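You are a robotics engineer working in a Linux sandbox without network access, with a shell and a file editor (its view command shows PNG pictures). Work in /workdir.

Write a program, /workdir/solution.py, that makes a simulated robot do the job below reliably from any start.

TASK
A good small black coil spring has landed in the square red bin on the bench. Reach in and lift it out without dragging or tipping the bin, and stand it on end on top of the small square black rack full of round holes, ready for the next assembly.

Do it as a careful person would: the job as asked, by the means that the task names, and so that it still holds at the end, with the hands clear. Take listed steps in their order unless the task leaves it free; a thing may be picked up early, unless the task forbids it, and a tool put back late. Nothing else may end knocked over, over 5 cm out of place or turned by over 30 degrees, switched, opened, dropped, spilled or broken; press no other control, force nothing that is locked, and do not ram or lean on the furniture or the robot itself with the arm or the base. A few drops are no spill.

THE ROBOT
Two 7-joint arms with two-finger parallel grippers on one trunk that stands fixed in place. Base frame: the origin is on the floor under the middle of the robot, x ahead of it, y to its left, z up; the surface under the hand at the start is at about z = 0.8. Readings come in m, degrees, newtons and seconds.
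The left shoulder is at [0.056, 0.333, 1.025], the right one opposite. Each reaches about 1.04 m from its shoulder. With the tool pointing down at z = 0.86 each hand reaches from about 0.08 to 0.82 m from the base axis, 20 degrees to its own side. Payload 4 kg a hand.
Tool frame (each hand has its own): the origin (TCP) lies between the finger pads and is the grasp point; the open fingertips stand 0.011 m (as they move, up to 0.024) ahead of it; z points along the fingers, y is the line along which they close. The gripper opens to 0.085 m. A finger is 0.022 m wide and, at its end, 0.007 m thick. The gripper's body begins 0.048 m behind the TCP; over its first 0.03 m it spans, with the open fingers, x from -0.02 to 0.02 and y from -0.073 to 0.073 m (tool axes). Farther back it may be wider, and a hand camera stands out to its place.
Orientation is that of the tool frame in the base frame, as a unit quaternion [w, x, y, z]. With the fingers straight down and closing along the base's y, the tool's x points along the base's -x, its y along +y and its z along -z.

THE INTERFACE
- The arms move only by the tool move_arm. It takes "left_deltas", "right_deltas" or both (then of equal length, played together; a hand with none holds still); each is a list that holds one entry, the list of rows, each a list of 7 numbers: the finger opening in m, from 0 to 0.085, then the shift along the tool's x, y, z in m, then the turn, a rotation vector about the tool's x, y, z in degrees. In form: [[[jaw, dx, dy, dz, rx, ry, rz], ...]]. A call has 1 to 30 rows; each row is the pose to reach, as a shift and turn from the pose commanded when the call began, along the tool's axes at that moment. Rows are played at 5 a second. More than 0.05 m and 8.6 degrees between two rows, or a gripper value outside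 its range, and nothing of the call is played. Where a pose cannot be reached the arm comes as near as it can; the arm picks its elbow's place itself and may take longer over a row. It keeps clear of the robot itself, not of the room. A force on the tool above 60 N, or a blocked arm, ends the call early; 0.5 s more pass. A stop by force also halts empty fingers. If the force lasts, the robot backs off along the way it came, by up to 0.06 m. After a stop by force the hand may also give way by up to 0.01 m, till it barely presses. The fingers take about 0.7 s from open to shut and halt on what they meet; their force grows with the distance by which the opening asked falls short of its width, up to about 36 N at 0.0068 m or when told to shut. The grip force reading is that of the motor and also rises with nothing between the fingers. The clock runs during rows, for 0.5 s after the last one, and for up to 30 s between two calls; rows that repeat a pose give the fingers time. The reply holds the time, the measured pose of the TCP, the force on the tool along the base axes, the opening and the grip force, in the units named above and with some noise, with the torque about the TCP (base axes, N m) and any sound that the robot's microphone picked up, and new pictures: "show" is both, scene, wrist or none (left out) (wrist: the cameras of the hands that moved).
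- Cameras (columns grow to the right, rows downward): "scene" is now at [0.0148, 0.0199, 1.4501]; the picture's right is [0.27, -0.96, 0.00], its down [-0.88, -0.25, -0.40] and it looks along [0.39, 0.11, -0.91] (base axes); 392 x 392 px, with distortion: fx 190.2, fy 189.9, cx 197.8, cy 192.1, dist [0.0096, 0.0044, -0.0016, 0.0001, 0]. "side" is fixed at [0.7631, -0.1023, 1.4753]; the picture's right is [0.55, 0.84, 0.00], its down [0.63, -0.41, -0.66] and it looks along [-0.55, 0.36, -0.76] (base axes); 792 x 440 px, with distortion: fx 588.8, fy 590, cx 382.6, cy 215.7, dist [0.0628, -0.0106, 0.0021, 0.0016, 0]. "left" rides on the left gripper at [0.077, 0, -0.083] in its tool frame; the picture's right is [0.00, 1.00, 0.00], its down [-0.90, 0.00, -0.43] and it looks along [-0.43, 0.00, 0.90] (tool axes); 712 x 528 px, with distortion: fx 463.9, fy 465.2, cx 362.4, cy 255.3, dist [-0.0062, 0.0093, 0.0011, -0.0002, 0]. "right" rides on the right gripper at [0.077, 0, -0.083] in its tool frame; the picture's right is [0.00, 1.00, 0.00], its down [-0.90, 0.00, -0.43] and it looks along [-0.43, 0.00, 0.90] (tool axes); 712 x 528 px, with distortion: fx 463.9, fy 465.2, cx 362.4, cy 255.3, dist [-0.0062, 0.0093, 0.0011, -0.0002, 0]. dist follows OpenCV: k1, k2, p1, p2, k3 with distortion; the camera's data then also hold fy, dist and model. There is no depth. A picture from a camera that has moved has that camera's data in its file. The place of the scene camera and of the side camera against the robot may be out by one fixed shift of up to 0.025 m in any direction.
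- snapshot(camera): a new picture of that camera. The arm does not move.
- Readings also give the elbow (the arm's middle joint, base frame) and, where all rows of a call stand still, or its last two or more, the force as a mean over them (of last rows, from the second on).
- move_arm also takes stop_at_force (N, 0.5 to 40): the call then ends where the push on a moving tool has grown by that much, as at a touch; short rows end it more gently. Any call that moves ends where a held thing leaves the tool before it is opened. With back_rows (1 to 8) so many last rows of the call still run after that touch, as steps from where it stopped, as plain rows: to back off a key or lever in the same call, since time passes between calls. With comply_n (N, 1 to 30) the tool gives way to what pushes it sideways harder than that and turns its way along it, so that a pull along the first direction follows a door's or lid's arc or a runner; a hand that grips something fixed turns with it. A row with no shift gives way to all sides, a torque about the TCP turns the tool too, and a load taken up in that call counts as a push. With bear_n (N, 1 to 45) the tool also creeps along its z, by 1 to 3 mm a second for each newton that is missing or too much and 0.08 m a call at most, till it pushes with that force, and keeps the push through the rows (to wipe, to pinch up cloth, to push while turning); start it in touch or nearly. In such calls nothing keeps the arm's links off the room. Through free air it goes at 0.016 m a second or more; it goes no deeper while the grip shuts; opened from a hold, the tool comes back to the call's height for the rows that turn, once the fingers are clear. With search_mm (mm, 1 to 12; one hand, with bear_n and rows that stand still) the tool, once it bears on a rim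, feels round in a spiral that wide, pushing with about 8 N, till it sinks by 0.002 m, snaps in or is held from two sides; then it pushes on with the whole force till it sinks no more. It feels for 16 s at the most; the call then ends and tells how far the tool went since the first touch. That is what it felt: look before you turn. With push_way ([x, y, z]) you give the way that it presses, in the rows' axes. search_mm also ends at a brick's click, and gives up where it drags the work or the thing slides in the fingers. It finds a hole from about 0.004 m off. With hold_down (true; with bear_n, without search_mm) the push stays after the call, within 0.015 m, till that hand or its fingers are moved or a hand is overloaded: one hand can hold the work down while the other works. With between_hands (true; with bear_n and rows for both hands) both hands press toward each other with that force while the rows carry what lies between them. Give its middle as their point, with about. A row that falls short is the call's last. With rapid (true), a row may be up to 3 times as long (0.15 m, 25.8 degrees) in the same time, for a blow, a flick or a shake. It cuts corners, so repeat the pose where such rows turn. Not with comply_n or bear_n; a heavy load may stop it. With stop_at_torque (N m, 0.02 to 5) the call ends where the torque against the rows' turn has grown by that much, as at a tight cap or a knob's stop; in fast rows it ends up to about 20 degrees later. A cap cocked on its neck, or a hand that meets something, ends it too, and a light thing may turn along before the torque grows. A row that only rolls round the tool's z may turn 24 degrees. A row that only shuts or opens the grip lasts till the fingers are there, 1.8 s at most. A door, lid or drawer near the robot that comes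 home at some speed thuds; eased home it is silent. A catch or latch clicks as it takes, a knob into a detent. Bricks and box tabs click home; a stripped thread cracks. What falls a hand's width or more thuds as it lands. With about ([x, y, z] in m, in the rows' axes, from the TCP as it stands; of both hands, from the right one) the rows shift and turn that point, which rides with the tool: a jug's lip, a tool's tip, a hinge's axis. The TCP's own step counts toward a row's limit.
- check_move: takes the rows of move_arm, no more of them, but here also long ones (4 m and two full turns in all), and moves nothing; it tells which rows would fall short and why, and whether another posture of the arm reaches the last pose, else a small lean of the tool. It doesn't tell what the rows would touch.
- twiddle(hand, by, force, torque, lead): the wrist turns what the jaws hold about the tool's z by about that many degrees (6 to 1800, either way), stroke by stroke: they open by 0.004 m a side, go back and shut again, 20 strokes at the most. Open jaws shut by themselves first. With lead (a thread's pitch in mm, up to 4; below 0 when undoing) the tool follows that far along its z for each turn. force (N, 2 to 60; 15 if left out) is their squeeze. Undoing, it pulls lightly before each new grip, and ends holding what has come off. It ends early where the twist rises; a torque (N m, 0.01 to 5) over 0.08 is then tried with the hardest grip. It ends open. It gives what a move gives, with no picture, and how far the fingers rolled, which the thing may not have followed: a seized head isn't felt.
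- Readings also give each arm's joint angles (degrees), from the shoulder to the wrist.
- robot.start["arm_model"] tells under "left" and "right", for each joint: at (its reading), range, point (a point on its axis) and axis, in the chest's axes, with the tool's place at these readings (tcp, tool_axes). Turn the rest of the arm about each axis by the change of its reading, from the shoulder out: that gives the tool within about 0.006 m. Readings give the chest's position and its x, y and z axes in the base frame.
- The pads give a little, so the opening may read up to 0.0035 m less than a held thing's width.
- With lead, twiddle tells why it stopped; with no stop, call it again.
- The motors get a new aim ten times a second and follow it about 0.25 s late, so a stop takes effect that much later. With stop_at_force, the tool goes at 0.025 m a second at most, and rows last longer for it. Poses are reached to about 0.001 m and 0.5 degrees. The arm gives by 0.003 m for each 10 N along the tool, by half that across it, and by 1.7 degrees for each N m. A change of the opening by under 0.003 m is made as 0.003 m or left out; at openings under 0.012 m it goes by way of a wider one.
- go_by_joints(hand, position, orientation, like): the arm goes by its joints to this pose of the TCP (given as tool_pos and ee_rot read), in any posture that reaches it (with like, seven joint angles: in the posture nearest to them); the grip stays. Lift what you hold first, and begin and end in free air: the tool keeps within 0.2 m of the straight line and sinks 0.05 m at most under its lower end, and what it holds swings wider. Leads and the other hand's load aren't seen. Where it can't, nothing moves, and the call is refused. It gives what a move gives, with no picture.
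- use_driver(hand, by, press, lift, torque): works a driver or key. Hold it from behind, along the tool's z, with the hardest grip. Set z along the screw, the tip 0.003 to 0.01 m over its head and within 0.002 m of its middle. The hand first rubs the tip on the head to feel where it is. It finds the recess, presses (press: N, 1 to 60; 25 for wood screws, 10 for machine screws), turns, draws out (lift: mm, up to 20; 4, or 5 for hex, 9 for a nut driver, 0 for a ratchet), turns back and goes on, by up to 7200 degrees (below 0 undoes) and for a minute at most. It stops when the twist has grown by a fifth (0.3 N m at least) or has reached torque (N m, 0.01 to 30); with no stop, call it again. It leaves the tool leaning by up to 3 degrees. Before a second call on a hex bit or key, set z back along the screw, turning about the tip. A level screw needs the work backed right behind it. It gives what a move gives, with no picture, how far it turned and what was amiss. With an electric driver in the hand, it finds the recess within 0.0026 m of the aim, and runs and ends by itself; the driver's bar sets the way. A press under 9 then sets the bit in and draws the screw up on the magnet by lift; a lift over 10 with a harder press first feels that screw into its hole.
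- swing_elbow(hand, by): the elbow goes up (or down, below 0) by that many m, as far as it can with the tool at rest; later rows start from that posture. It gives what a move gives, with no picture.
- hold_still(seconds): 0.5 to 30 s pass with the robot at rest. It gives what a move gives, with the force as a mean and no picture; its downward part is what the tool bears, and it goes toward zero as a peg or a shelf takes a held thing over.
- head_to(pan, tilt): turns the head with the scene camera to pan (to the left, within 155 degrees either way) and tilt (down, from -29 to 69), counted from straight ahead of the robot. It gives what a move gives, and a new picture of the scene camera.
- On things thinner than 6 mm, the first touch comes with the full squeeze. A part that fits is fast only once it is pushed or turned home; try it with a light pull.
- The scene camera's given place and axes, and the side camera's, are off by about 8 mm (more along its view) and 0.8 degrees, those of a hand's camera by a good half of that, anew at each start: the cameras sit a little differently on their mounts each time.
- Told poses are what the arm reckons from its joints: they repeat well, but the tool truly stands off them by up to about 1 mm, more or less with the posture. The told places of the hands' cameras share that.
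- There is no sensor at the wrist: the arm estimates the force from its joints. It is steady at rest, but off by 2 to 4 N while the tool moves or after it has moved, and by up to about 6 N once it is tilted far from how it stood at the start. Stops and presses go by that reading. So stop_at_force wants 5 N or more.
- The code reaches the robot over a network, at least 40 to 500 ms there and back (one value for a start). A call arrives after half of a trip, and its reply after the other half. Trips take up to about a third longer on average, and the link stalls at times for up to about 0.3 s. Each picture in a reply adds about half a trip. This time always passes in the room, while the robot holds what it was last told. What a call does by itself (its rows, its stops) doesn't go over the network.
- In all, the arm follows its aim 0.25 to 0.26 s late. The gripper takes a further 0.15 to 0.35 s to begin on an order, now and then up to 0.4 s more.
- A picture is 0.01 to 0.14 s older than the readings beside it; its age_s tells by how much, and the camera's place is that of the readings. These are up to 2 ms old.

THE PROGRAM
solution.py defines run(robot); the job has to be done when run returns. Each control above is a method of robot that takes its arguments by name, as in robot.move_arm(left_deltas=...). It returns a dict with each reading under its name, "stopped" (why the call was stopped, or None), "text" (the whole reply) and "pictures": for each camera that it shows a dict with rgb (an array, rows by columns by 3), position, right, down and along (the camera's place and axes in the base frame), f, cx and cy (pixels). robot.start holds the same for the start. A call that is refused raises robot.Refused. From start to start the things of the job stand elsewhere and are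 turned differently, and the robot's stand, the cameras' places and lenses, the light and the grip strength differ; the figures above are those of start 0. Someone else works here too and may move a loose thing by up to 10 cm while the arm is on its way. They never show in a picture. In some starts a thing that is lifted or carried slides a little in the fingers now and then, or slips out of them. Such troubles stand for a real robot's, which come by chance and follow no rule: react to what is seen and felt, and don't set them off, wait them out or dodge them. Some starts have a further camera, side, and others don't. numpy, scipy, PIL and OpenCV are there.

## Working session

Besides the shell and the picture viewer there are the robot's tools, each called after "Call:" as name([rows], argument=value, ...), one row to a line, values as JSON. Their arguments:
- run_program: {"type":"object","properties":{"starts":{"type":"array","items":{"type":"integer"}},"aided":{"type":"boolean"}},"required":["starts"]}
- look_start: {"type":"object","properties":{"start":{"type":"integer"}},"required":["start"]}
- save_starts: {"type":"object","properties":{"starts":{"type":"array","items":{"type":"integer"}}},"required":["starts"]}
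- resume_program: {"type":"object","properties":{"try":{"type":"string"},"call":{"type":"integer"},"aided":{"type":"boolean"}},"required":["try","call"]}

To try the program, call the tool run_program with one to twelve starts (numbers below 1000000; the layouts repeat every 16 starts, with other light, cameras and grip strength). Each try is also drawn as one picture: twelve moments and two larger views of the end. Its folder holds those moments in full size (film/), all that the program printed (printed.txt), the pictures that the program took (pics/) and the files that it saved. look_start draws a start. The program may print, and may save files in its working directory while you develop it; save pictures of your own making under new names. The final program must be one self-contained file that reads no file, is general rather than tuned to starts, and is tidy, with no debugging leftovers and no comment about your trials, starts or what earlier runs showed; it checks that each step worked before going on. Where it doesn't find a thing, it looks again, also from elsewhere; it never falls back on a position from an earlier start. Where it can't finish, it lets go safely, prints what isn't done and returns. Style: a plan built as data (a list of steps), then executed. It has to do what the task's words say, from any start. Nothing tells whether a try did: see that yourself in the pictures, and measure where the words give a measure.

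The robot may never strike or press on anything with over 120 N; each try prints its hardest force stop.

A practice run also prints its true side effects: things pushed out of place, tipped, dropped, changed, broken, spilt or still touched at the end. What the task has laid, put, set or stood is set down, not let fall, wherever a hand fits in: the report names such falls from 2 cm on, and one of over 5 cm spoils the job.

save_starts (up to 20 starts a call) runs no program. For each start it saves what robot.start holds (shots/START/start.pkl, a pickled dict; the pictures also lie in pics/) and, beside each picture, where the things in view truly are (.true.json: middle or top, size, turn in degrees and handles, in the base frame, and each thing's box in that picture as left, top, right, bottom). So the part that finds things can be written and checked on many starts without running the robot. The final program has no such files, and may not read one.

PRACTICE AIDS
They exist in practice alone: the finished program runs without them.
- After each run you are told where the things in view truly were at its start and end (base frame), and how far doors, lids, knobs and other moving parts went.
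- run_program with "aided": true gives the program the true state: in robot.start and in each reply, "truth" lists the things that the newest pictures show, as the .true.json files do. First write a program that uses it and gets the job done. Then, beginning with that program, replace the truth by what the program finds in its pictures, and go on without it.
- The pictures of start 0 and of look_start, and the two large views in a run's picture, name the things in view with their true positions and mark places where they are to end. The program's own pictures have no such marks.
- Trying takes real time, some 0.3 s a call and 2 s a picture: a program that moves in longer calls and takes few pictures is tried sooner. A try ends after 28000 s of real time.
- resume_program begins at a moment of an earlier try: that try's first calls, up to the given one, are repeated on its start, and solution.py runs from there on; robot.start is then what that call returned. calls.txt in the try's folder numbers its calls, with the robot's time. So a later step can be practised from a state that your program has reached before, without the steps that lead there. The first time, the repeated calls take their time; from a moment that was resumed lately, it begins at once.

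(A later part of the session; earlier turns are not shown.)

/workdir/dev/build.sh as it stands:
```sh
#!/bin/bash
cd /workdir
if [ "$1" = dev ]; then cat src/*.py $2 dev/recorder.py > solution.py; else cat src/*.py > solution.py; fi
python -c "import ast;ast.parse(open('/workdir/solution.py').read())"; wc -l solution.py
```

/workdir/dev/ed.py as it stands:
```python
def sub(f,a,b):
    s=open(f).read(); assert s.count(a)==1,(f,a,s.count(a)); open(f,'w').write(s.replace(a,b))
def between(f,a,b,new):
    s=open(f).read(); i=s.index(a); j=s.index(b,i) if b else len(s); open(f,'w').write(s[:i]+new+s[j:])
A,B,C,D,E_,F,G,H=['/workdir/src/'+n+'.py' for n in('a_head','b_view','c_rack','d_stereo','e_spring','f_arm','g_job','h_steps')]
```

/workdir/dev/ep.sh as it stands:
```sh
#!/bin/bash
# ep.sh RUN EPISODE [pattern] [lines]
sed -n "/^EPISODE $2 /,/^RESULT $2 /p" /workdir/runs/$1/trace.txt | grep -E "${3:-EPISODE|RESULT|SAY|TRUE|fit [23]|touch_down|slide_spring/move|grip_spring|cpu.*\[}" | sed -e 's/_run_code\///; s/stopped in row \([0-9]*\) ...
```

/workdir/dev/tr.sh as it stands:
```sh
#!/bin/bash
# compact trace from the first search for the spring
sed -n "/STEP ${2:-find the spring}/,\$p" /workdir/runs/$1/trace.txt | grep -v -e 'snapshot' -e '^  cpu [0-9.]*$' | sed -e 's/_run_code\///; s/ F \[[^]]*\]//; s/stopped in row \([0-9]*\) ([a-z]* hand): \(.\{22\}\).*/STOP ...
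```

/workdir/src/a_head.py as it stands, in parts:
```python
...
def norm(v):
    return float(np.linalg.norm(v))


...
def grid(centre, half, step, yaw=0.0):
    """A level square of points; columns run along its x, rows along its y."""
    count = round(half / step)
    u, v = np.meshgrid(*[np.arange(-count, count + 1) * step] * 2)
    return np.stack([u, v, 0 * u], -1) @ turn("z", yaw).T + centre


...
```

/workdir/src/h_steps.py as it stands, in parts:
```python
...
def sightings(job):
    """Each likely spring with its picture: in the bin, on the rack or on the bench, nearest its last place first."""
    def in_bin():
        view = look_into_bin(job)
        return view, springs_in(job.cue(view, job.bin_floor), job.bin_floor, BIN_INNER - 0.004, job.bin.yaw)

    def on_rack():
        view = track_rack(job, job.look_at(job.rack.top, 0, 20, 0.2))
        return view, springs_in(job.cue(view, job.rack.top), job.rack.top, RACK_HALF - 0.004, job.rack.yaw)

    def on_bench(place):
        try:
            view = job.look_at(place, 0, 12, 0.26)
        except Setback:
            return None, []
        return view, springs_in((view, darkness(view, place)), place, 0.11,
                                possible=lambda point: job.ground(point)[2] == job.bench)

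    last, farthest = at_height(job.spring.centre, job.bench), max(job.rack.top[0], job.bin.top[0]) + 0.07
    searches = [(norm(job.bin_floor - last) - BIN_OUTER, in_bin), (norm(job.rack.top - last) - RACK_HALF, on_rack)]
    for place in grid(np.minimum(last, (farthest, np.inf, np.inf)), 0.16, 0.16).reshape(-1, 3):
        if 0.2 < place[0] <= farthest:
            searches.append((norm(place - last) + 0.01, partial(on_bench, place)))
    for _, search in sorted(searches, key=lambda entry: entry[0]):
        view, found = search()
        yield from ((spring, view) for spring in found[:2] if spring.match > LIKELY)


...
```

```bash
cd /workdir; echo ---5/3; dev/ep.sh 019_start5 3 'EPISODE|RESULT|SAY|TRUE|fit [23]|touch_down|nudge_spring/move|grip_spring' 40; echo ---1/2; dev/ep.sh 019_start1 2 'EPISODE|RESULT|SAY|TRUE|fit [23]|nudge_spring/move|grip_spring' 70
```

```text
---5/3
EPISODE 3 way bench[ 0.459 -0.04 ] z0.807 tilt 90 axis 79 bin [0.271, -0.05]
 fit 3 [ 0.3186 -0.0915 0.8072] S0.35 L0.37@177
 fit 3 [ 0.2162 -0.1113 0.8072] S0.13 L0.25@93
 fit 3 [ 0.2266 -0.0885 0.8102] S0.36 L0.40@180
 fit 3 [ 0.296 -0.0147 0.8102] S0.36 L0.46@101
 fit 3 [ 0.2205 -0.2304 0.8072] S0.17 L0.21@-177
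 fit 3 [ 0.2138 -0.2112 0.8072] S0.13 L0.23@179
 fit 3 [ 0.3226 -0.0229 0.8072] S0.22 L0.32@90
 fit 3 [ 0.2092 -0.0008 0.805 ] S0.15 L0.13@94
 SAY Could not find the spring: the spring is not in sight.
 fit 3 [ 0.2157 -0.1119 0.8072] S0.07 L0.21@151
 fit 3 [ 0.324 -0.0947 0.8072] S0.24 L0.33@-91
 fit 3 [ 0.2288 -0.0912 0.8102] S0.29 L0.41@86
 fit 3 [ 0.2264 -0.0615 0.8102] S0.28 L0.34@-172
 fit 3 [ 0.2169 -0.1937 0.8072] S0.12 L0.18@142
 fit 3 [ 0.2207 -0.2311 0.8072] S0.10 L0.17@2
 fit 3 [0.2135 0.0023 0.8072] S0.11 L0.22@0
 fit 3 [0.2128 0.0686 0.8072] S0.16 L0.30@-177
 SAY Could not find the spring: the spring is not in sight.
 fit 3 [ 0.3238 -0.0948 0.8072] S0.23 L0.33@-86
 fit 3 [ 0.2161 -0.1113 0.8072] S0.16 L0.24@94
 fit 3 [ 0.2271 -0.0885 0.8102] S0.34 L0.43@3
 fit 3 [ 0.2142 -0.2307 0.8072] S0.14 L0.23@-176
 fit 3 [ 0.2196 -0.193 0.8072] S0.18 L0.21@-179
 fit 3 [ 0.3219 -0.0214 0.8102] S0.29 L0.34@89
 fit 3 [0.2134 0.0028 0.8072] S0.14 L0.22@-3
 SAY Could not find the spring: the spring is not in sight.
 fit 3 [ 0.322 -0.0925 0.8072] S0.24 L0.33@124
 fit 3 [ 0.2166 -0.1115 0.8072] S0.14 L0.26@94
 fit 3 [ 0.2269 -0.0886 0.8102] S0.34 L0.46@-5
 fit 3 [ 0.3145 -0.0041 0.8102] S0.35 L0.45@109
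 fit 3 [ 0.214 -0.2119 0.8072] S0.13 L0.25@179
 fit 3 [ 0.2146 -0.231 0.8072] S0.13 L0.24@-176
 fit 3 [0.2128 0.0002 0.8072] S0.10 L0.16@146
 fit 3 [0.2135 0.1064 0.8072] S0.08 L0.23@0
 SAY Could not find the spring: the spring is not in sight.
 SAY Giving up. Not done: find the spring; choose a grip; reach for the spring; grip the spring; lift the spring out; carry the spring to the rack; stand the sp
RESULT 3 bench[ 0.459 -0.04 ] z0.807 tilt 90 axis 79 bin [0.271, -0.05]
---1/2
EPISODE 2 rack rack[ 8. -5.] z0.821 tilt 90 axis 134 bin [0.303, -0.001]
 fit 3 [0.5209 0.0502 0.8212] S0.54 L0.75@127
 choose_grip/nudge_spring/move left t 588.9 [0.5354, 0.0314, 0.8479] [-53. -0. 0.] w 0.0 F [-0.7, 0.8, -0.7] 
 TRUE [0.523, 0.048, 0.82] -93.0 115
 choose_grip/nudge_spring/move left t 590.7 [0.5352, 0.0315, 0.8542] [-53. 0. 0.] w 0.0 F [-1.6, -0.1, 0.8] 
 fit 3 [0.5234 0.0474 0.819 ] S0.68 L0.61@-161
 fit 3 [0.5114 0.0231 0.8212] S0.36 L0.37@110
 fit 3 [0.5054 0.2614 0.8072] S0.23 L0.30@179
 fit 3 [0.4198 0.2609 0.8072] S0.26 L0.33@-175
 fit 3 [ 0.5997 -0.1906 0.8072] S0.30 L0.39@72
 fit 3 [ 0.5539 -0.1491 0.8072] S0.22 L0.25@119
 fit 3 [0.3552 0.0407 0.8102] S0.30 L0.41@95
 fit 3 [ 0.3577 -0.0657 0.8072] S0.12 L0.19@-2
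 fit 3 [ 0.2589 -0.0456 0.8102] S0.31 L0.42@1
 fit 3 [0.3312 0.0309 0.8102] S0.36 L0.39@78
 fit 3 [0.4486 0.2647 0.8072] S0.28 L0.38@51
 fit 3 [0.4494 0.2813 0.8072] S0.21 L0.30@-171
 fit 2 [ 0.3564 -0.0336 0.8072] S0.26 L0.34@87
 grip_spring/grip left t 778.3 [0.5235, 0.0478, 0.8393] [-1. 0. -0.] w 0.0172 F [1.4, -0.4, 0.6] 
 TRUE [0.524, 0.047, 0.881] -92.0 115
 TRUE [0.528, 0.047, 0.88] -91.0 115
 TRUE [0.529, 0.047, 0.83] -92.0 115
 TRUE [0.529, 0.046, 0.822] -92.0 115
 TRUE [0.526, 0.05, 0.821] -138.0 90
 fit 2 [0.5262 0.0501 0.8212] S0.42 L0.59@120
 fit 3 [0.5262 0.0496 0.8212] S0.40 L0.58@123
 fit 3 [ 0.5991 -0.1898 0.8072] S0.30 L0.40@74
 fit 3 [ 0.6197 -0.1644 0.8072] S0.13 L0.20@85
 fit 3 [ 0.3562 -0.0653 0.8072] S0.09 L0.14@-4
 fit 3 [0.5047 0.2616 0.8072] S0.23 L0.29@3
 fit 3 [0.4193 0.2611 0.8072] S0.24 L0.31@-178
 fit 3 [ 0.2599 -0.0453 0.8102] S0.35 L0.45@-1
 fit 3 [0.3305 0.0299 0.808 ] S0.38 L0.37@26
 fit 3 [ 0.3548 -0.0332 0.8102] S0.28 L0.29@89
 fit 3 [0.4771 0.2736 0.8072] S0.23 L0.31@-1
 fit 3 [0.474 0.2861 0.8072] S0.30 L0.35@19
 SAY Could not check the result: the spring does not stand on the rack.
 choose_grip/nudge_spring/move left t 963.5 [0.5392, 0.0302, 0.848] [-57. 0. -0.] w 0.0 F [-1.7, 0.7, 0.7] 
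 TRUE [0.527, 0.047, 0.819] -79.0 180
 TRUE black pin rack [0.527, 0.047, 0.807] -170.0 0
 choose_grip/nudge_spring/move left t 965.4 [0.539, 0.0304, 0.855] [-57. 0. -0.] w 0.0 F [0.1, 1.9, 0.8] 
 fit 3 [0.5276 0.0468 0.819 ] S0.71 L0.54@48
 grip_spring/grip left t 996.3 [0.5276, 0.0467, 0.8392] [-1. -0. 0.] w 0.014 F [-1.4, 1.7, 1.4] 
 TRUE [0.527, 0.047, 0.879] -78.0 180
 TRUE [0.527, 0.048, 0.829] -77.0 180
 TRUE [0.527, 0.048, 0.819] -77.0 180
 fit 2 [0.5277 0.0474 0.819 ] S0.67 L0.58@-5
 SAY The spring stands on the rack.
RESULT 2 rack[-0. -1.] z0.819 tilt 180 axis 19 bin [0.303, -0.001]
```

```bash
cd /workdir/dev; cat > /tmp/e1.py <<'EOF'
from ed import *
sub(H,"""    for place in grid(np.minimum(last, (farthest, np.inf, np.inf)), 0.16, 0.16).reshape(-1, 3):
        if 0.2 < place[0] <= farthest:
            searches.append((norm(place - last) + 0.01, partial(on_bench, place)))
""","""    for x, y in itertools.product(np.unique(np.clip(last[0] + around, 0.3, farthest)), last[1] + around):
        place = np.array([x, y, job.bench])
        searches.append((norm(place - last) + 0.01, partial(on_bench, place)))
""")
sub(H,"""    searches = [(norm(job.bin_floor - last)""","""    around = np.array([-0.16, 0.0, 0.16])
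    searches = [(norm(job.bin_floor - last)""")
EOF
PYTHONPATH=. python /tmp/e1.py; cd ..; for e in 0 1; do sed -n "/INJECT/,/^EPISODE $e/p" runs/019_start36/trace.txt | grep -E "SETBACK|EPISODE" | head -3; done; grep -B6 "EPISODE 1 " runs/019_start5/trace.txt | cut -c1-200;  dev/build.sh dev
```

```text
  SETBACK the spring has slipped out of the fingers
EPISODE 0 failed inject rack[ 13. -18.] z0.819 tilt 0 axis 157 bin [0.313, -0.05]
  SETBACK the spring has slipped out of the fingers
  SETBACK the spring has slipped out of the fingers
EPISODE 0 failed inject rack[ 13. -18.] z0.819 tilt 0 axis 157 bin [0.313, -0.05]
  SETBACK the spring has slipped out of the fingers
    _run_code/lift_spring/move right t 273.4 [0.3972, -0.1283, 0.8991] [0. 0. 0.] w 0.0133 F [1.3, 0.0, 0.3]  
      TRUE coil spring [0.398, -0.129, 0.879] 67.0 179
    _run_code/travel/move right t 275.1 [0.3707, -0.1128, 0.898] [0. 0. 0.] w 0.0 F [2.4, 0.5, -0.4] stopped in row 3 (right hand): the held thing left the tool; the commanded pose is now the measured
      TRUE coil spring [0.379, -0.117, 0.819] 68.0 180
  SETBACK the spring has slipped out of the fingers
    _run_code/_state/_true right t 276.8 [0.3707, -0.1125, 0.8979] [0. 0. 0.] w 0.0 F [1.7, -0.1, -0.8]  
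EPISODE 1 failed inject rack[-20.  11.] z0.819 tilt 180 axis 158 bin [0.271, -0.05]
1359 solution.py
```

Call:
run_program(starts=[40,41,42,43,44,45,46,47], aided=true)

```text
start 40: the program ran to its end; ended at 236 s after 144 calls; force stops 0; side effects: none; picture: runs/020_start40/film.png
truly, at the start (base frame, m): coil spring middle [0.447, 0.0, 0.808], turned -90.0 degrees; black pin rack middle [0.719, 0.016, 0.807], turned 158.0 degrees; reject bin middle [0.447, 0.0, 0.825], turned -90.0 degrees; workpiece pallet middle [0.632, -0.26, 0.823], turned -90.0 degrees; cylinder housing middle [0.602, 0.275, 0.814], turned -90.0 degrees; index card middle [0.582, 0.06, 0.801], turned -90.0 degrees; housing tray middle [0.602, 0.315, 0.814], turned -90.0 degrees; cylinder housing middle [0.602, 0.355, 0.814], turned -90.0 degrees; housing cap middle [0.587, 0.425, 0.825], turned -90.0 degrees; assembled cylinder middle [0.587, 0.425, 0.811], turned -90.0 degrees; roller bearing middle [0.732, 0.275, 0.813], turned -90.0 degrees
truly, at the end (base frame, m): coil spring middle [0.718, 0.024, 0.819], turned -63.0 degrees; black pin rack middle [0.719, 0.016, 0.807], turned 159.0 degrees; reject bin middle [0.447, 0.0, 0.825], turned -90.0 degrees; cylinder housing middle [0.602, 0.275, 0.814], turned -90.0 degrees; housing tray middle [0.602, 0.315, 0.814], turned -90.0 degrees; cylinder housing middle [0.602, 0.355, 0.814], turned -90.0 degrees; roller bearing middle [0.732, 0.275, 0.813], turned -90.0 degrees; bearing tray middle [0.732, 0.315, 0.814], turned -90.0 degrees; roller bearing middle [0.732, 0.355, 0.813], turned -90.0 degrees; housing cap middle [0.587, 0.425, 0.825], turned -90.0 degrees; assembled cylinder middle [0.587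, 0.425, 0.811], turned -90.0 degrees; housing cap middle [0.592, 0.5, 0.825], turned -90.0 degrees; index card middle [0.582, 0.06, 0.801], turned -90.0 degrees; assembled cylinder middle [0.592, 0.5, 0.811], turned -90.0 degrees; passed tray middle [0.727, 0.5, 0.814], turned -90.0 degrees; cylinder housing middle [0.592, 0.575, 0.812], turned -90.0 degrees
truly, parts that move: magazine pusher slides from 0 (shut) to 52 (open) mm: -0 at the start, -0 to -0 on the way, -0 at the end; right cupboard door turns from 0 (shut) to 110 (open) degrees: 0 at the start, 0 to 0 on the way, 0 at the end; robot arm waist turns from 0 (shut) to 120 (open) degrees: -0 at the start, -0 to -0 on the way, -0 at the end
Could not reach for the spring: the spring is no longer where it was seen.
The spring stands on the rack.

start 41: the program ran to its end; ended at 107 s after 46 calls; force stops 0; side effects: none; picture: runs/020_start41/film.png
truly, at the start (base frame, m): coil spring middle [0.313, 0.0, 0.808], turned -90.0 degrees; black pin rack middle [0.437, 0.185, 0.807], turned 3.0 degrees; reject bin middle [0.313, 0.0, 0.825], turned -90.0 degrees; housing cap middle [0.453, 0.425, 0.825], turned -90.0 degrees; housing cap middle [0.458, 0.5, 0.825], turned -90.0 degrees; assembled cylinder middle [0.453, 0.425, 0.811], turned -90.0 degrees; cylinder housing middle [0.468, 0.355, 0.814], turned -90.0 degrees; assembled cylinder middle [0.458, 0.5, 0.811], turned -90.0 degrees; housing tray middle [0.468, 0.315, 0.814], turned -90.0 degrees; roller bearing middle [0.598, 0.355, 0.813], turned -90.0 degrees; cylinder housing middle [0.468, 0.275, 0.814], turned -90.0 degrees; passed tray middle [0.593, 0.5, 0.814], turned -90.0 degrees; cylinder housing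 middle [0.458, 0.575, 0.812], turned -90.0 degrees; bearing tray middle [0.598, 0.315, 0.814], turned -90.0 degrees; roller bearing middle [0.598, 0.275, 0.813], turned -90.0 degrees; index card middle [0.448, 0.06, 0.801], turned -90.0 degrees
truly, at the end (base frame, m): coil spring middle [0.438, 0.185, 0.819], turned -45.0 degrees; black pin rack middle [0.437, 0.185, 0.807], turned 3.0 degrees; reject bin middle [0.313, 0.0, 0.825], turned -90.0 degrees; cylinder housing middle [0.468, 0.275, 0.814], turned -90.0 degrees; housing tray middle [0.468, 0.315, 0.814], turned -90.0 degrees; index card middle [0.448, 0.06, 0.801], turned -90.0 degrees; roller bearing middle [0.598, 0.275, 0.813], turned -90.0 degrees; cylinder housing middle [0.468, 0.355, 0.814], turned -90.0 degrees; bearing tray middle [0.598, 0.315, 0.814], turned -90.0 degrees; roller bearing middle [0.598, 0.355, 0.813], turned -90.0 degrees; housing cap middle [0.453, 0.425, 0.825], turned -90.0 degrees; assembled cylinder middle [0.453, 0.425, 0.811], turned -90.0 degrees; housing cap middle [0.458, 0.5, 0.825], turned -90.0 degrees; assembled cylinder middle [0.458, 0.5, 0.811], turned -90.0 degrees; passed tray middle [0.593, 0.5, 0.814], turned -90.0 degrees; workpiece pallet middle [0.532, -0.26, 0.823], turned -90.0 degrees
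truly, parts that move: left cupboard door turns from 0 (shut) to 110 (open) degrees: 0 at the start, 0 to 0 on the way, 0 at the end; right cupboard door turns from 0 (shut) to 110 (open) degrees: 0 at the start, 0 to 0 on the way, 0 at the end
The spring stands on the rack.

start 42: the program ran to its end; ended at 83 s after 45 calls; force stops 0; side effects: none; picture: runs/020_start42/film.png
truly, at the start (base frame, m): coil spring middle [0.264, -0.05, 0.808], turned -90.0 degrees; black pin rack middle [0.486, 0.068, 0.807], turned 114.0 degrees; reject bin middle [0.264, -0.05, 0.825], turned -90.0 degrees; workpiece pallet middle [0.532, -0.31, 0.823], turned -90.0 degrees; roller bearing middle [0.549, 0.225, 0.813], turned -90.0 degrees; cylinder housing middle [0.419, 0.225, 0.814], turned -90.0 degrees; bearing tray middle [0.549, 0.265, 0.814], turned -90.0 degrees; housing tray middle [0.419, 0.265, 0.814], turned -90.0 degrees; roller bearing middle [0.549, 0.305, 0.813], turned -90.0 degrees; cylinder housing middle [0.419, 0.305, 0.814], turned -90.0 degrees; housing cap middle [0.404, 0.375, 0.825], turned -90.0 degrees; cylinder housing middle [0.698, -0.244, 0.825], turned -90.0 degrees; assembled cylinder middle [0.404, 0.375, 0.811], turned -90.0 degrees; clear spring tube middle [0.777, -0.091, 0.94], turned -90.0 degrees; magazine pusher middle [0.747, -0.247, 0.825], slid to -0.0 (shut 0.0, open 0.052); housing cap middle [0.409, 0.45, 0.825], turned -90.0 degrees
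truly, at the end (base frame, m): coil spring middle [0.487, 0.067, 0.819], turned -45.0 degrees; black pin rack middle [0.486, 0.068, 0.807], turned 114.0 degrees; reject bin middle [0.264, -0.05, 0.825], turned -90.0 degrees; index card middle [0.399, 0.01, 0.801], turned -90.0 degrees; roller bearing middle [0.549, 0.225, 0.813], turned -90.0 degrees; cylinder housing middle [0.419, 0.225, 0.814], turned -90.0 degrees; bearing tray middle [0.549, 0.265, 0.814], turned -90.0 degrees; housing tray middle [0.419, 0.265, 0.814], turned -90.0 degrees; roller bearing middle [0.549, 0.305, 0.813], turned -90.0 degrees; cylinder housing middle [0.419, 0.305, 0.814], turned -90.0 degrees; clear spring tube middle [0.777, -0.091, 0.94], turned -90.0 degrees; housing cap middle [0.404, 0.375, 0.825], turned -90.0 degrees; assembled cylinder middle [0.404, 0.375, 0.811], turned -90.0 degrees; workpiece pallet middle [0.532, -0.31, 0.823], turned -90.0 degrees; cylinder housing middle [0.698, -0.244, 0.825], turned -90.0 degrees; passed tray middle [0.544, 0.45, 0.814], turned -90.0 degrees
truly, parts that move: magazine pusher slides from 0 (shut) to 52 (open) mm: -0 at the start, -0 to -0 on the way, -0 at the end; left cupboard door turns from 0 (shut) to 110 (open) degrees: 0 at the start, 0 to 0 on the way, 0 at the end; right cupboard door turns from 0 (shut) to 110 (open) degrees: 0 at the start, 0 to 0 on the way, 0 at the end
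The spring stands on the rack.

start 43: the program ran to its end; ended at 119 s after 66 calls; force stops 0; side effects: none; picture: runs/020_start43/film.png
truly, at the start (base frame, m): coil spring middle [0.336, 0.05, 0.808], turned -90.0 degrees; black pin rack middle [0.502, -0.051, 0.807], turned -3.0 degrees; reject bin middle [0.336, 0.05, 0.825], turned -90.0 degrees; workpiece pallet middle [0.532, -0.21, 0.823], turned -90.0 degrees; index card middle [0.471, 0.11, 0.801], turned -90.0 degrees; cylinder housing middle [0.491, 0.325, 0.814], turned -90.0 degrees; housing tray middle [0.491, 0.365, 0.814], turned -90.0 degrees; roller bearing middle [0.621, 0.325, 0.813], turned -90.0 degrees; clear spring tube middle [0.777, 0.009, 0.94], turned -90.0 degrees; cylinder housing middle [0.698, -0.144, 0.825], turned -90.0 degrees; cylinder housing middle [0.491, 0.405, 0.814], turned -90.0 degrees; bearing tray middle [0.621, 0.365, 0.814], turned -90.0 degrees; magazine pusher middle [0.747, -0.147, 0.825], slid to -0.0 (shut 0.0, open 0.052); roller bearing middle [0.621, 0.405, 0.813], turned -90.0 degrees
truly, at the end (base frame, m): coil spring middle [0.502, -0.051, 0.819], turned -161.0 degrees; black pin rack middle [0.502, -0.051, 0.807], turned -3.0 degrees; reject bin middle [0.336, 0.05, 0.825], turned -90.0 degrees; workpiece pallet middle [0.532, -0.21, 0.823], turned -90.0 degrees; index card middle [0.471, 0.11, 0.801], turned -90.0 degrees; cylinder housing middle [0.698, -0.144, 0.825], turned -90.0 degrees; clear spring tube middle [0.777, 0.009, 0.94], turned -90.0 degrees; magazine pusher middle [0.747, -0.147, 0.825], slid to -0.0 (shut 0.0, open 0.052); housing cap middle [0.476, 0.475, 0.825], turned -90.0 degrees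; cylinder housing middle [0.491, 0.325, 0.814], turned -90.0 degrees; cylinder housing middle [0.491, 0.405, 0.814], turned -90.0 degrees; housing tray middle [0.491, 0.365, 0.814], turned -90.0 degrees; assembled cylinder middle [0.476, 0.475, 0.811], turned -90.0 degrees; housing cap middle [0.481, 0.55, 0.825], turned -90.0 degrees; assembled cylinder middle [0.481, 0.55, 0.811], turned -90.0 degrees; roller bearing middle [0.621, 0.325, 0.813], turned -90.0 degrees
truly, parts that move: magazine pusher slides from 0 (shut) to 52 (open) mm: -0 at the start, -0 to -0 on the way, -0 at the end
Could not carry the spring to the rack: the spring has slipped out of the fingers.
The spring stands on the rack.

start 44: the program ran to its end; ended at 113 s after 58 calls; force stops 0; side effects: none; picture: runs/020_start44/film.png
truly, at the start (base frame, m): coil spring middle [0.319, -0.05, 0.808], turned -90.0 degrees; black pin rack middle [0.702, -0.051, 0.807], turned 11.0 degrees; reject bin middle [0.319, -0.05, 0.825], turned -90.0 degrees; workpiece pallet middle [0.532, -0.31, 0.823], turned -90.0 degrees; cylinder housing middle [0.698, -0.244, 0.825], turned -90.0 degrees; cylinder housing middle [0.474, 0.225, 0.814], turned -90.0 degrees; housing tray middle [0.474, 0.265, 0.814], turned -90.0 degrees; magazine pusher middle [0.747, -0.247, 0.825], slid to -0.0 (shut 0.0, open 0.052); cylinder housing middle [0.474, 0.305, 0.814], turned -90.0 degrees; clear spring tube middle [0.777, -0.091, 0.94], turned -90.0 degrees; index card middle [0.454, 0.01, 0.801], turned -90.0 degrees; roller bearing middle [0.604, 0.225, 0.813], turned -90.0 degrees; housing cap middle [0.459, 0.375, 0.825], turned -90.0 degrees; bearing tray middle [0.604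, 0.265, 0.814], turned -90.0 degrees; assembled cylinder middle [0.459, 0.375, 0.811], turned -90.0 degrees; roller bearing middle [0.604, 0.305, 0.813], turned -90.0 degrees
truly, at the end (base frame, m): coil spring middle [0.702, -0.052, 0.819], turned -126.0 degrees; black pin rack middle [0.702, -0.051, 0.807], turned 11.0 degrees; reject bin middle [0.319, -0.05, 0.825], turned -90.0 degrees; clear spring tube middle [0.777, -0.091, 0.94], turned -90.0 degrees; cylinder housing middle [0.698, -0.244, 0.825], turned -90.0 degrees; magazine pusher middle [0.747, -0.247, 0.825], slid to -0.0 (shut 0.0, open 0.052); index card middle [0.454, 0.01, 0.801], turned -90.0 degrees; short air hose middle [0.873, 0.142, 0.852]; roller bearing middle [0.604, 0.225, 0.813], turned -90.0 degrees; thin air hose middle [0.92, 0.137, 0.842]; long air hose middle [0.916, 0.151, 0.852]; workpiece pallet middle [0.532, -0.31, 0.823], turned -90.0 degrees; housing cap middle [0.459, 0.375, 0.825], turned -90.0 degrees; housing cap middle [0.464, 0.45, 0.825], turned -90.0 degrees; assembled cylinder middle [0.459, 0.375, 0.811], turned -90.0 degrees; cylinder housing middle [0.474, 0.305, 0.814], turned -90.0 degrees
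truly, parts that move: magazine pusher slides from 0 (shut) to 52 (open) mm: -0 at the start, -0 to -0 on the way, -0 at the end
Could not reach for the spring: the spring is no longer where it was seen.
The spring stands on the rack.

start 45: the program ran to its end; ended at 181 s after 100 calls; force stops 0; side effects: spring tipped; picture: runs/020_start45/film.png
truly, at the start (base frame, m): coil spring middle [0.352, 0.0, 0.808], turned -90.0 degrees; black pin rack middle [0.645, 0.099, 0.807], turned 36.0 degrees; reject bin middle [0.352, 0.0, 0.825], turned -90.0 degrees; workpiece pallet middle [0.532, -0.26, 0.823], turned -90.0 degrees; cylinder housing middle [0.698, -0.194, 0.825], turned -90.0 degrees; magazine pusher middle [0.747, -0.197, 0.825], slid to -0.0 (shut 0.0, open 0.052); clear spring tube middle [0.777, -0.041, 0.94], turned -90.0 degrees; cylinder housing middle [0.507, 0.275, 0.814], turned -90.0 degrees; housing tray middle [0.507, 0.315, 0.814], turned -90.0 degrees; index card middle [0.487, 0.06, 0.801], turned -90.0 degrees; cylinder housing middle [0.507, 0.355, 0.814], turned -90.0 degrees; housing cap middle [0.492, 0.425, 0.825], turned -90.0 degrees; assembled cylinder middle [0.492, 0.425, 0.811], turned -90.0 degrees; roller bearing middle [0.637, 0.275, 0.813], turned -90.0 degrees; bearing tray middle [0.637, 0.315, 0.814], turned -90.0 degrees; roller bearing middle [0.637, 0.355, 0.813], turned -90.0 degrees
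truly, at the end (base frame, m): 
truly, parts that move: magazine pusher slides from 0 (shut) to 52 (open) mm: -0 at the start, -0 to -0 on the way, -0 at the end; front gripper jaw slides from 0 (shut) to 9 (open) mm: -0 at the start, -0 to -0 on the way, -0 at the end; left cupboard door turns from 0 (shut) to 110 (open) degrees: 0 at the start, 0 to 0 on the way, 0 at the end
Could not reach for the spring: the spring is no longer where it was seen.
Could not carry the spring to the rack: the spring has slipped out of the fingers.
Could not reach for the spring: the spring is no longer where it was seen.
The spring stands on the rack.

start 46: the program ran to its end; ended at 108 s after 125 calls; force stops 0; side effects: none; picture: runs/020_start46/film.png
truly, at the start (base frame, m): coil spring middle [0.287, 0.05, 0.808], turned -90.0 degrees; black pin rack middle [0.558, 0.174, 0.807], turned 17.0 degrees; reject bin middle [0.287, 0.05, 0.825], turned -90.0 degrees; cylinder housing middle [0.442, 0.325, 0.814], turned -90.0 degrees; housing tray middle [0.442, 0.365, 0.814], turned -90.0 degrees; cylinder housing middle [0.442, 0.405, 0.814], turned -90.0 degrees; roller bearing middle [0.572, 0.325, 0.813], turned -90.0 degrees; bearing tray middle [0.572, 0.365, 0.814], turned -90.0 degrees; housing cap middle [0.427, 0.475, 0.825], turned -90.0 degrees; roller bearing middle [0.572, 0.405, 0.813], turned -90.0 degrees; assembled cylinder middle [0.427, 0.475, 0.811], turned -90.0 degrees; index card middle [0.422, 0.11, 0.801], turned -90.0 degrees; workpiece pallet middle [0.532, -0.21, 0.823], turned -90.0 degrees; housing cap middle [0.432, 0.55, 0.825], turned -90.0 degrees; assembled cylinder middle [0.432, 0.55, 0.811], turned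 -90.0 degrees; passed tray middle [0.567, 0.55, 0.814], turned -90.0 degrees
truly, at the end (base frame, m): coil spring middle [0.559, 0.174, 0.819], turned -135.0 degrees; black pin rack middle [0.558, 0.174, 0.807], turned 17.0 degrees; reject bin middle [0.287, 0.05, 0.825], turned -90.0 degrees; roller bearing middle [0.572, 0.325, 0.813], turned -90.0 degrees; index card middle [0.422, 0.11, 0.801], turned -90.0 degrees; bearing tray middle [0.572, 0.365, 0.814], turned -90.0 degrees; cylinder housing middle [0.442, 0.325, 0.814], turned -90.0 degrees; roller bearing middle [0.572, 0.405, 0.813], turned -90.0 degrees; housing tray middle [0.442, 0.365, 0.814], turned -90.0 degrees; clear spring tube middle [0.777, 0.009, 0.94], turned -90.0 degrees; cylinder housing middle [0.442, 0.405, 0.814], turned -90.0 degrees; housing cap middle [0.427, 0.475, 0.825], turned -90.0 degrees; cylinder housing middle [0.698, -0.144, 0.825], turned -90.0 degrees; assembled cylinder middle [0.427, 0.475, 0.811], turned -90.0 degrees; magazine pusher middle [0.747, -0.147, 0.825], slid to -0.0 (shut 0.0, open 0.052); workpiece pallet middle [0.532, -0.21, 0.823], turned -90.0 degrees
truly, parts that move: left cupboard door turns from 0 (shut) to 110 (open) degrees: 0 at the start, 0 to 0 on the way, 0 at the end; right cupboard door turns from 0 (shut) to 110 (open) degrees: 0 at the start, 0 to 0 on the way, 0 at the end; magazine pusher slides from 0 (shut) to 52 (open) mm: -0 at the start, -0 to -0 on the way, -0 at the end
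The spring stands on the rack.

start 47: the program ran to its end; ended at 91 s after 50 calls; force stops 0; side effects: none; picture: runs/020_start47/film.png
truly, at the start (base frame, m): coil spring middle [0.322, 0.0, 0.808], turned -90.0 degrees; black pin rack middle [0.586, 0.0, 0.807], turned -94.0 degrees; reject bin middle [0.322, 0.0, 0.825], turned -90.0 degrees; workpiece pallet middle [0.582, -0.26, 0.823], turned -90.0 degrees; index card middle [0.457, 0.06, 0.801], turned -90.0 degrees; cylinder housing middle [0.477, 0.275, 0.814], turned -90.0 degrees; housing tray middle [0.477, 0.315, 0.814], turned -90.0 degrees; roller bearing middle [0.607, 0.275, 0.813], turned -90.0 degrees; cylinder housing middle [0.477, 0.355, 0.814], turned -90.0 degrees; bearing tray middle [0.607, 0.315, 0.814], turned -90.0 degrees; cylinder housing middle [0.748, -0.194, 0.825], turned -90.0 degrees; housing cap middle [0.462, 0.425, 0.825], turned -90.0 degrees; roller bearing middle [0.607, 0.355, 0.813], turned -90.0 degrees; assembled cylinder middle [0.462, 0.425, 0.811], turned -90.0 degrees; clear spring tube middle [0.827, -0.041, 0.94], turned -90.0 degrees; magazine pusher middle [0.797, -0.197, 0.825], slid to -0.0 (shut 0.0, open 0.052)
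truly, at the end (base frame, m): coil spring middle [0.585, 0.006, 0.819], turned -135.0 degrees; black pin rack middle [0.586, 0.0, 0.807], turned -94.0 degrees; reject bin middle [0.322, 0.0, 0.825], turned -90.0 degrees; index card middle [0.457, 0.06, 0.801], turned -90.0 degrees; clear spring tube middle [0.827, -0.041, 0.94], turned -90.0 degrees; cylinder housing middle [0.748, -0.194, 0.825], turned -90.0 degrees; workpiece pallet middle [0.582, -0.26, 0.823], turned -90.0 degrees; roller bearing middle [0.607, 0.275, 0.813], turned -90.0 degrees; magazine pusher middle [0.797, -0.197, 0.825], slid to -0.0 (shut 0.0, open 0.052); housing cap middle [0.462, 0.425, 0.825], turned -90.0 degrees; cylinder housing middle [0.477, 0.275, 0.814], turned -90.0 degrees; cylinder housing middle [0.477, 0.355, 0.814], turned -90.0 degrees; assembled cylinder middle [0.462, 0.425, 0.811], turned -90.0 degrees; housing tray middle [0.477, 0.315, 0.814], turned -90.0 degrees; bearing tray middle [0.607, 0.315, 0.814], turned -90.0 degrees; housing cap middle [0.467, 0.5, 0.825], turned -90.0 degrees
truly, parts that move: magazine pusher slides from 0 (shut) to 52 (open) mm: -0 at the start, -0 to -0 on the way, -0 at the end
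The spring stands on the rack.
```

```bash
cd /workdir; dev/tr.sh 020_start45 "find the spring" 200 | grep -v -e 'travel/move' | cut -c1-140
```

```text
STEP find the spring
 fit 1 [ 0.3522 -0.0001 0.808 ] S0.97 L0.70@-174
 cpu 0.6 [0.3521 0.0001 0.85 ] 0.0
STEP choose a grip
STEP reach for the spring
 reach_for_spring/grip left t 46.9 [0.3669, -0.0031, 0.9189] [ 0. -19. -0.] w 0.0304 
 fit 1 [ 0.352 -0.0002 0.808 ] S0.94 L0.87@4
 reach_for_spring/move left t 52.8 [0.3523, 0.0004, 0.8276] [-0. -0. -0.] w 0.0304 
 TRUE coil spring [0.372, -0.031, 0.808] -91.0 0
 fit 1 [0.3591 0.0023 0.808 ] S0.11 L0.09@36
 SETBACK the spring is no longer where it was seen
 cpu 0.4 [ 0.3522 -0.0001 0.8284] [0. 0. 0.]
STEP find the spring
 find_spring/back_out/move left t 55.7 [0.3521, 0.0003, 0.8888] [-0. -0. -0.] w 0.0304 
 find_spring/grip left t 58.4 [0.352, 0.0003, 0.8886] [-0. -0. -0.] w 0.0848 
 fit 1 [ 0.3721 -0.0313 0.808 ] S0.91 L0.77@116
 cpu 0.6 [0.3521 0.0001 0.85 ] 0.0
STEP choose a grip
STEP reach for the spring
 reach_for_spring/grip left t 64.9 [0.3737, 0.0004, 0.9197] [ 0. -19. -0.] w 0.0221 
 reach_for_spring/move left t 73.0 [0.3691, -0.0247, 0.8302] [90. -0. 6.] w 0.0221 
 cpu 0.1 [ 0.3697 -0.0253 0.8308] [90. 0. 6.]
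STEP grip the spring
 grip_spring/grip left t 75.8 [0.3692, -0.0248, 0.8306] [90. -0. 6.] w 0.0143 
 TRUE coil spring [0.372, -0.031, 0.809] -93.0 7
STEP lift the spring out
 lift_spring/move left t 78.4 [0.3642, -0.0253, 0.8902] [90. 0. 6.] w 0.0143 
 TRUE coil spring [0.367, -0.032, 0.868] -93.0 7
STEP carry the spring to the rack
 TRUE coil spring [0.426, -0.036, 0.805] 72.0 178
 SETBACK the spring has slipped out of the fingers
 cpu 2.0 [0.6298 0.0992 0.8418] [180. 0. 0.] [0.6443 0.0992 0.814 ]
STEP find the spring
 find_spring/grip left t 87.0 [0.4162, -0.0008, 0.8927] [108. 0. 5.] w 0.0853 
 fit 1 [ 0.4249 -0.0363 0.805 ] S0.86 L0.75@103
 fit 3 [ 0.4257 -0.0364 0.805 ] S0.77 L0.60@158
 cpu 1.0 [0.3521 0.0001 0.85 ] 0.0
STEP choose a grip
STEP reach for the spring
 reach_for_spring/grip left t 105.1 [0.4279, -0.0359, 0.891] [-180. -1. -0.] w 0.0299 
 fit 1 [ 0.4267 -0.0355 0.805 ] S0.88 L0.84@27
 reach_for_spring/move left t 110.4 [0.4283, -0.0366, 0.8257] [180. -0. 0.] w 0.0299 
 fit 1 [ 0.4284 -0.0358 0.8072] S0.46 L0.51@150
 SETBACK the spring is no longer where it was seen
 cpu 0.3 [ 0.4287 -0.0364 0.8254] [180. 0. 0.]
STEP find the spring
 find_spring/back_out/move left t 113.3 [0.4287, -0.0362, 0.8887] [180. -0. -0.] w 0.0299 
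 find_spring/grip left t 116.0 [0.4287, -0.0364, 0.8885] [180. 0. -0.] w 0.0853 
 fit 1 [ 0.4243 -0.0364 0.805 ] S0.85 L0.71@133
 fit 3 [ 0.4255 -0.0364 0.805 ] S0.74 L0.61@155
 cpu 1.0 [0.3521 0.0001 0.85 ] 0.0
STEP choose a grip
STEP reach for the spring
 reach_for_spring/grip left t 137.5 [0.4272, -0.0362, 0.8914] [-180. -1. -0.] w 0.0296 
 reach_for_spring/move left t 142.4 [0.4289, -0.0356, 0.8251] [180. -0. 0.] w 0.0296 
 cpu 0.0 [ 0.4285 -0.0364 0.8254] [180. 0. 0.]
STEP grip the spring
 grip_spring/grip left t 144.7 [0.4289, -0.0357, 0.8253] [180. -0. 0.] w 0.0135 
STEP lift the spring out
 lift_spring/move left t 147.3 [0.4292, -0.037, 0.8857] [-180. 0. 0.] w 0.0135 
 TRUE coil spring [0.425, -0.037, 0.865] 65.0 180
STEP carry the spring to the rack
 carry_to/back_out/move left t 148.6 [0.429, -0.0372, 0.8883] [-180. 0. 0.] w 0.0135 
 TRUE coil spring [0.425, -0.037, 0.868] 65.0 180
 TRUE coil spring [0.557, 0.046, 0.875] -101.0 180
 TRUE coil spring [0.637, 0.099, 0.879] -113.0 180
 cpu 1.9 [0.6328 0.0992 0.8393] [0. 0. 0.] [0.6447 0.0988 0.814 ]
STEP stand the spring on the rack
 stand_spring/touch_down/move left t 166.2 [0.6328, 0.099, 0.8485] [-0. -0. 0.] w 0.0133 
 TRUE coil spring [0.637, 0.098, 0.828] -113.0 180
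 stand_spring/touch_down/move left t 170.4 [0.6329, 0.0989, 0.8396] [-0. -0. 0.] w 0.0133 STOP18 the force on the tool 
 TRUE coil spring [0.637, 0.099, 0.819] -113.0 180
STEP let go of the spring
 let_go/move left t 172.3 [0.6328, 0.0988, 0.8404] [-0. -0. 0.] w 0.0133 
 let_go/grip left t 174.6 [0.6328, 0.0988, 0.8404] [-0. -0. 0.] w 0.0304 
 let_go/move left t 177.2 [0.6332, 0.0992, 0.9001] [-0. -0. 0.] w 0.0304 
STEP check the result
 fit 2 [0.6367 0.0982 0.819 ] S0.77 L0.62@17
```

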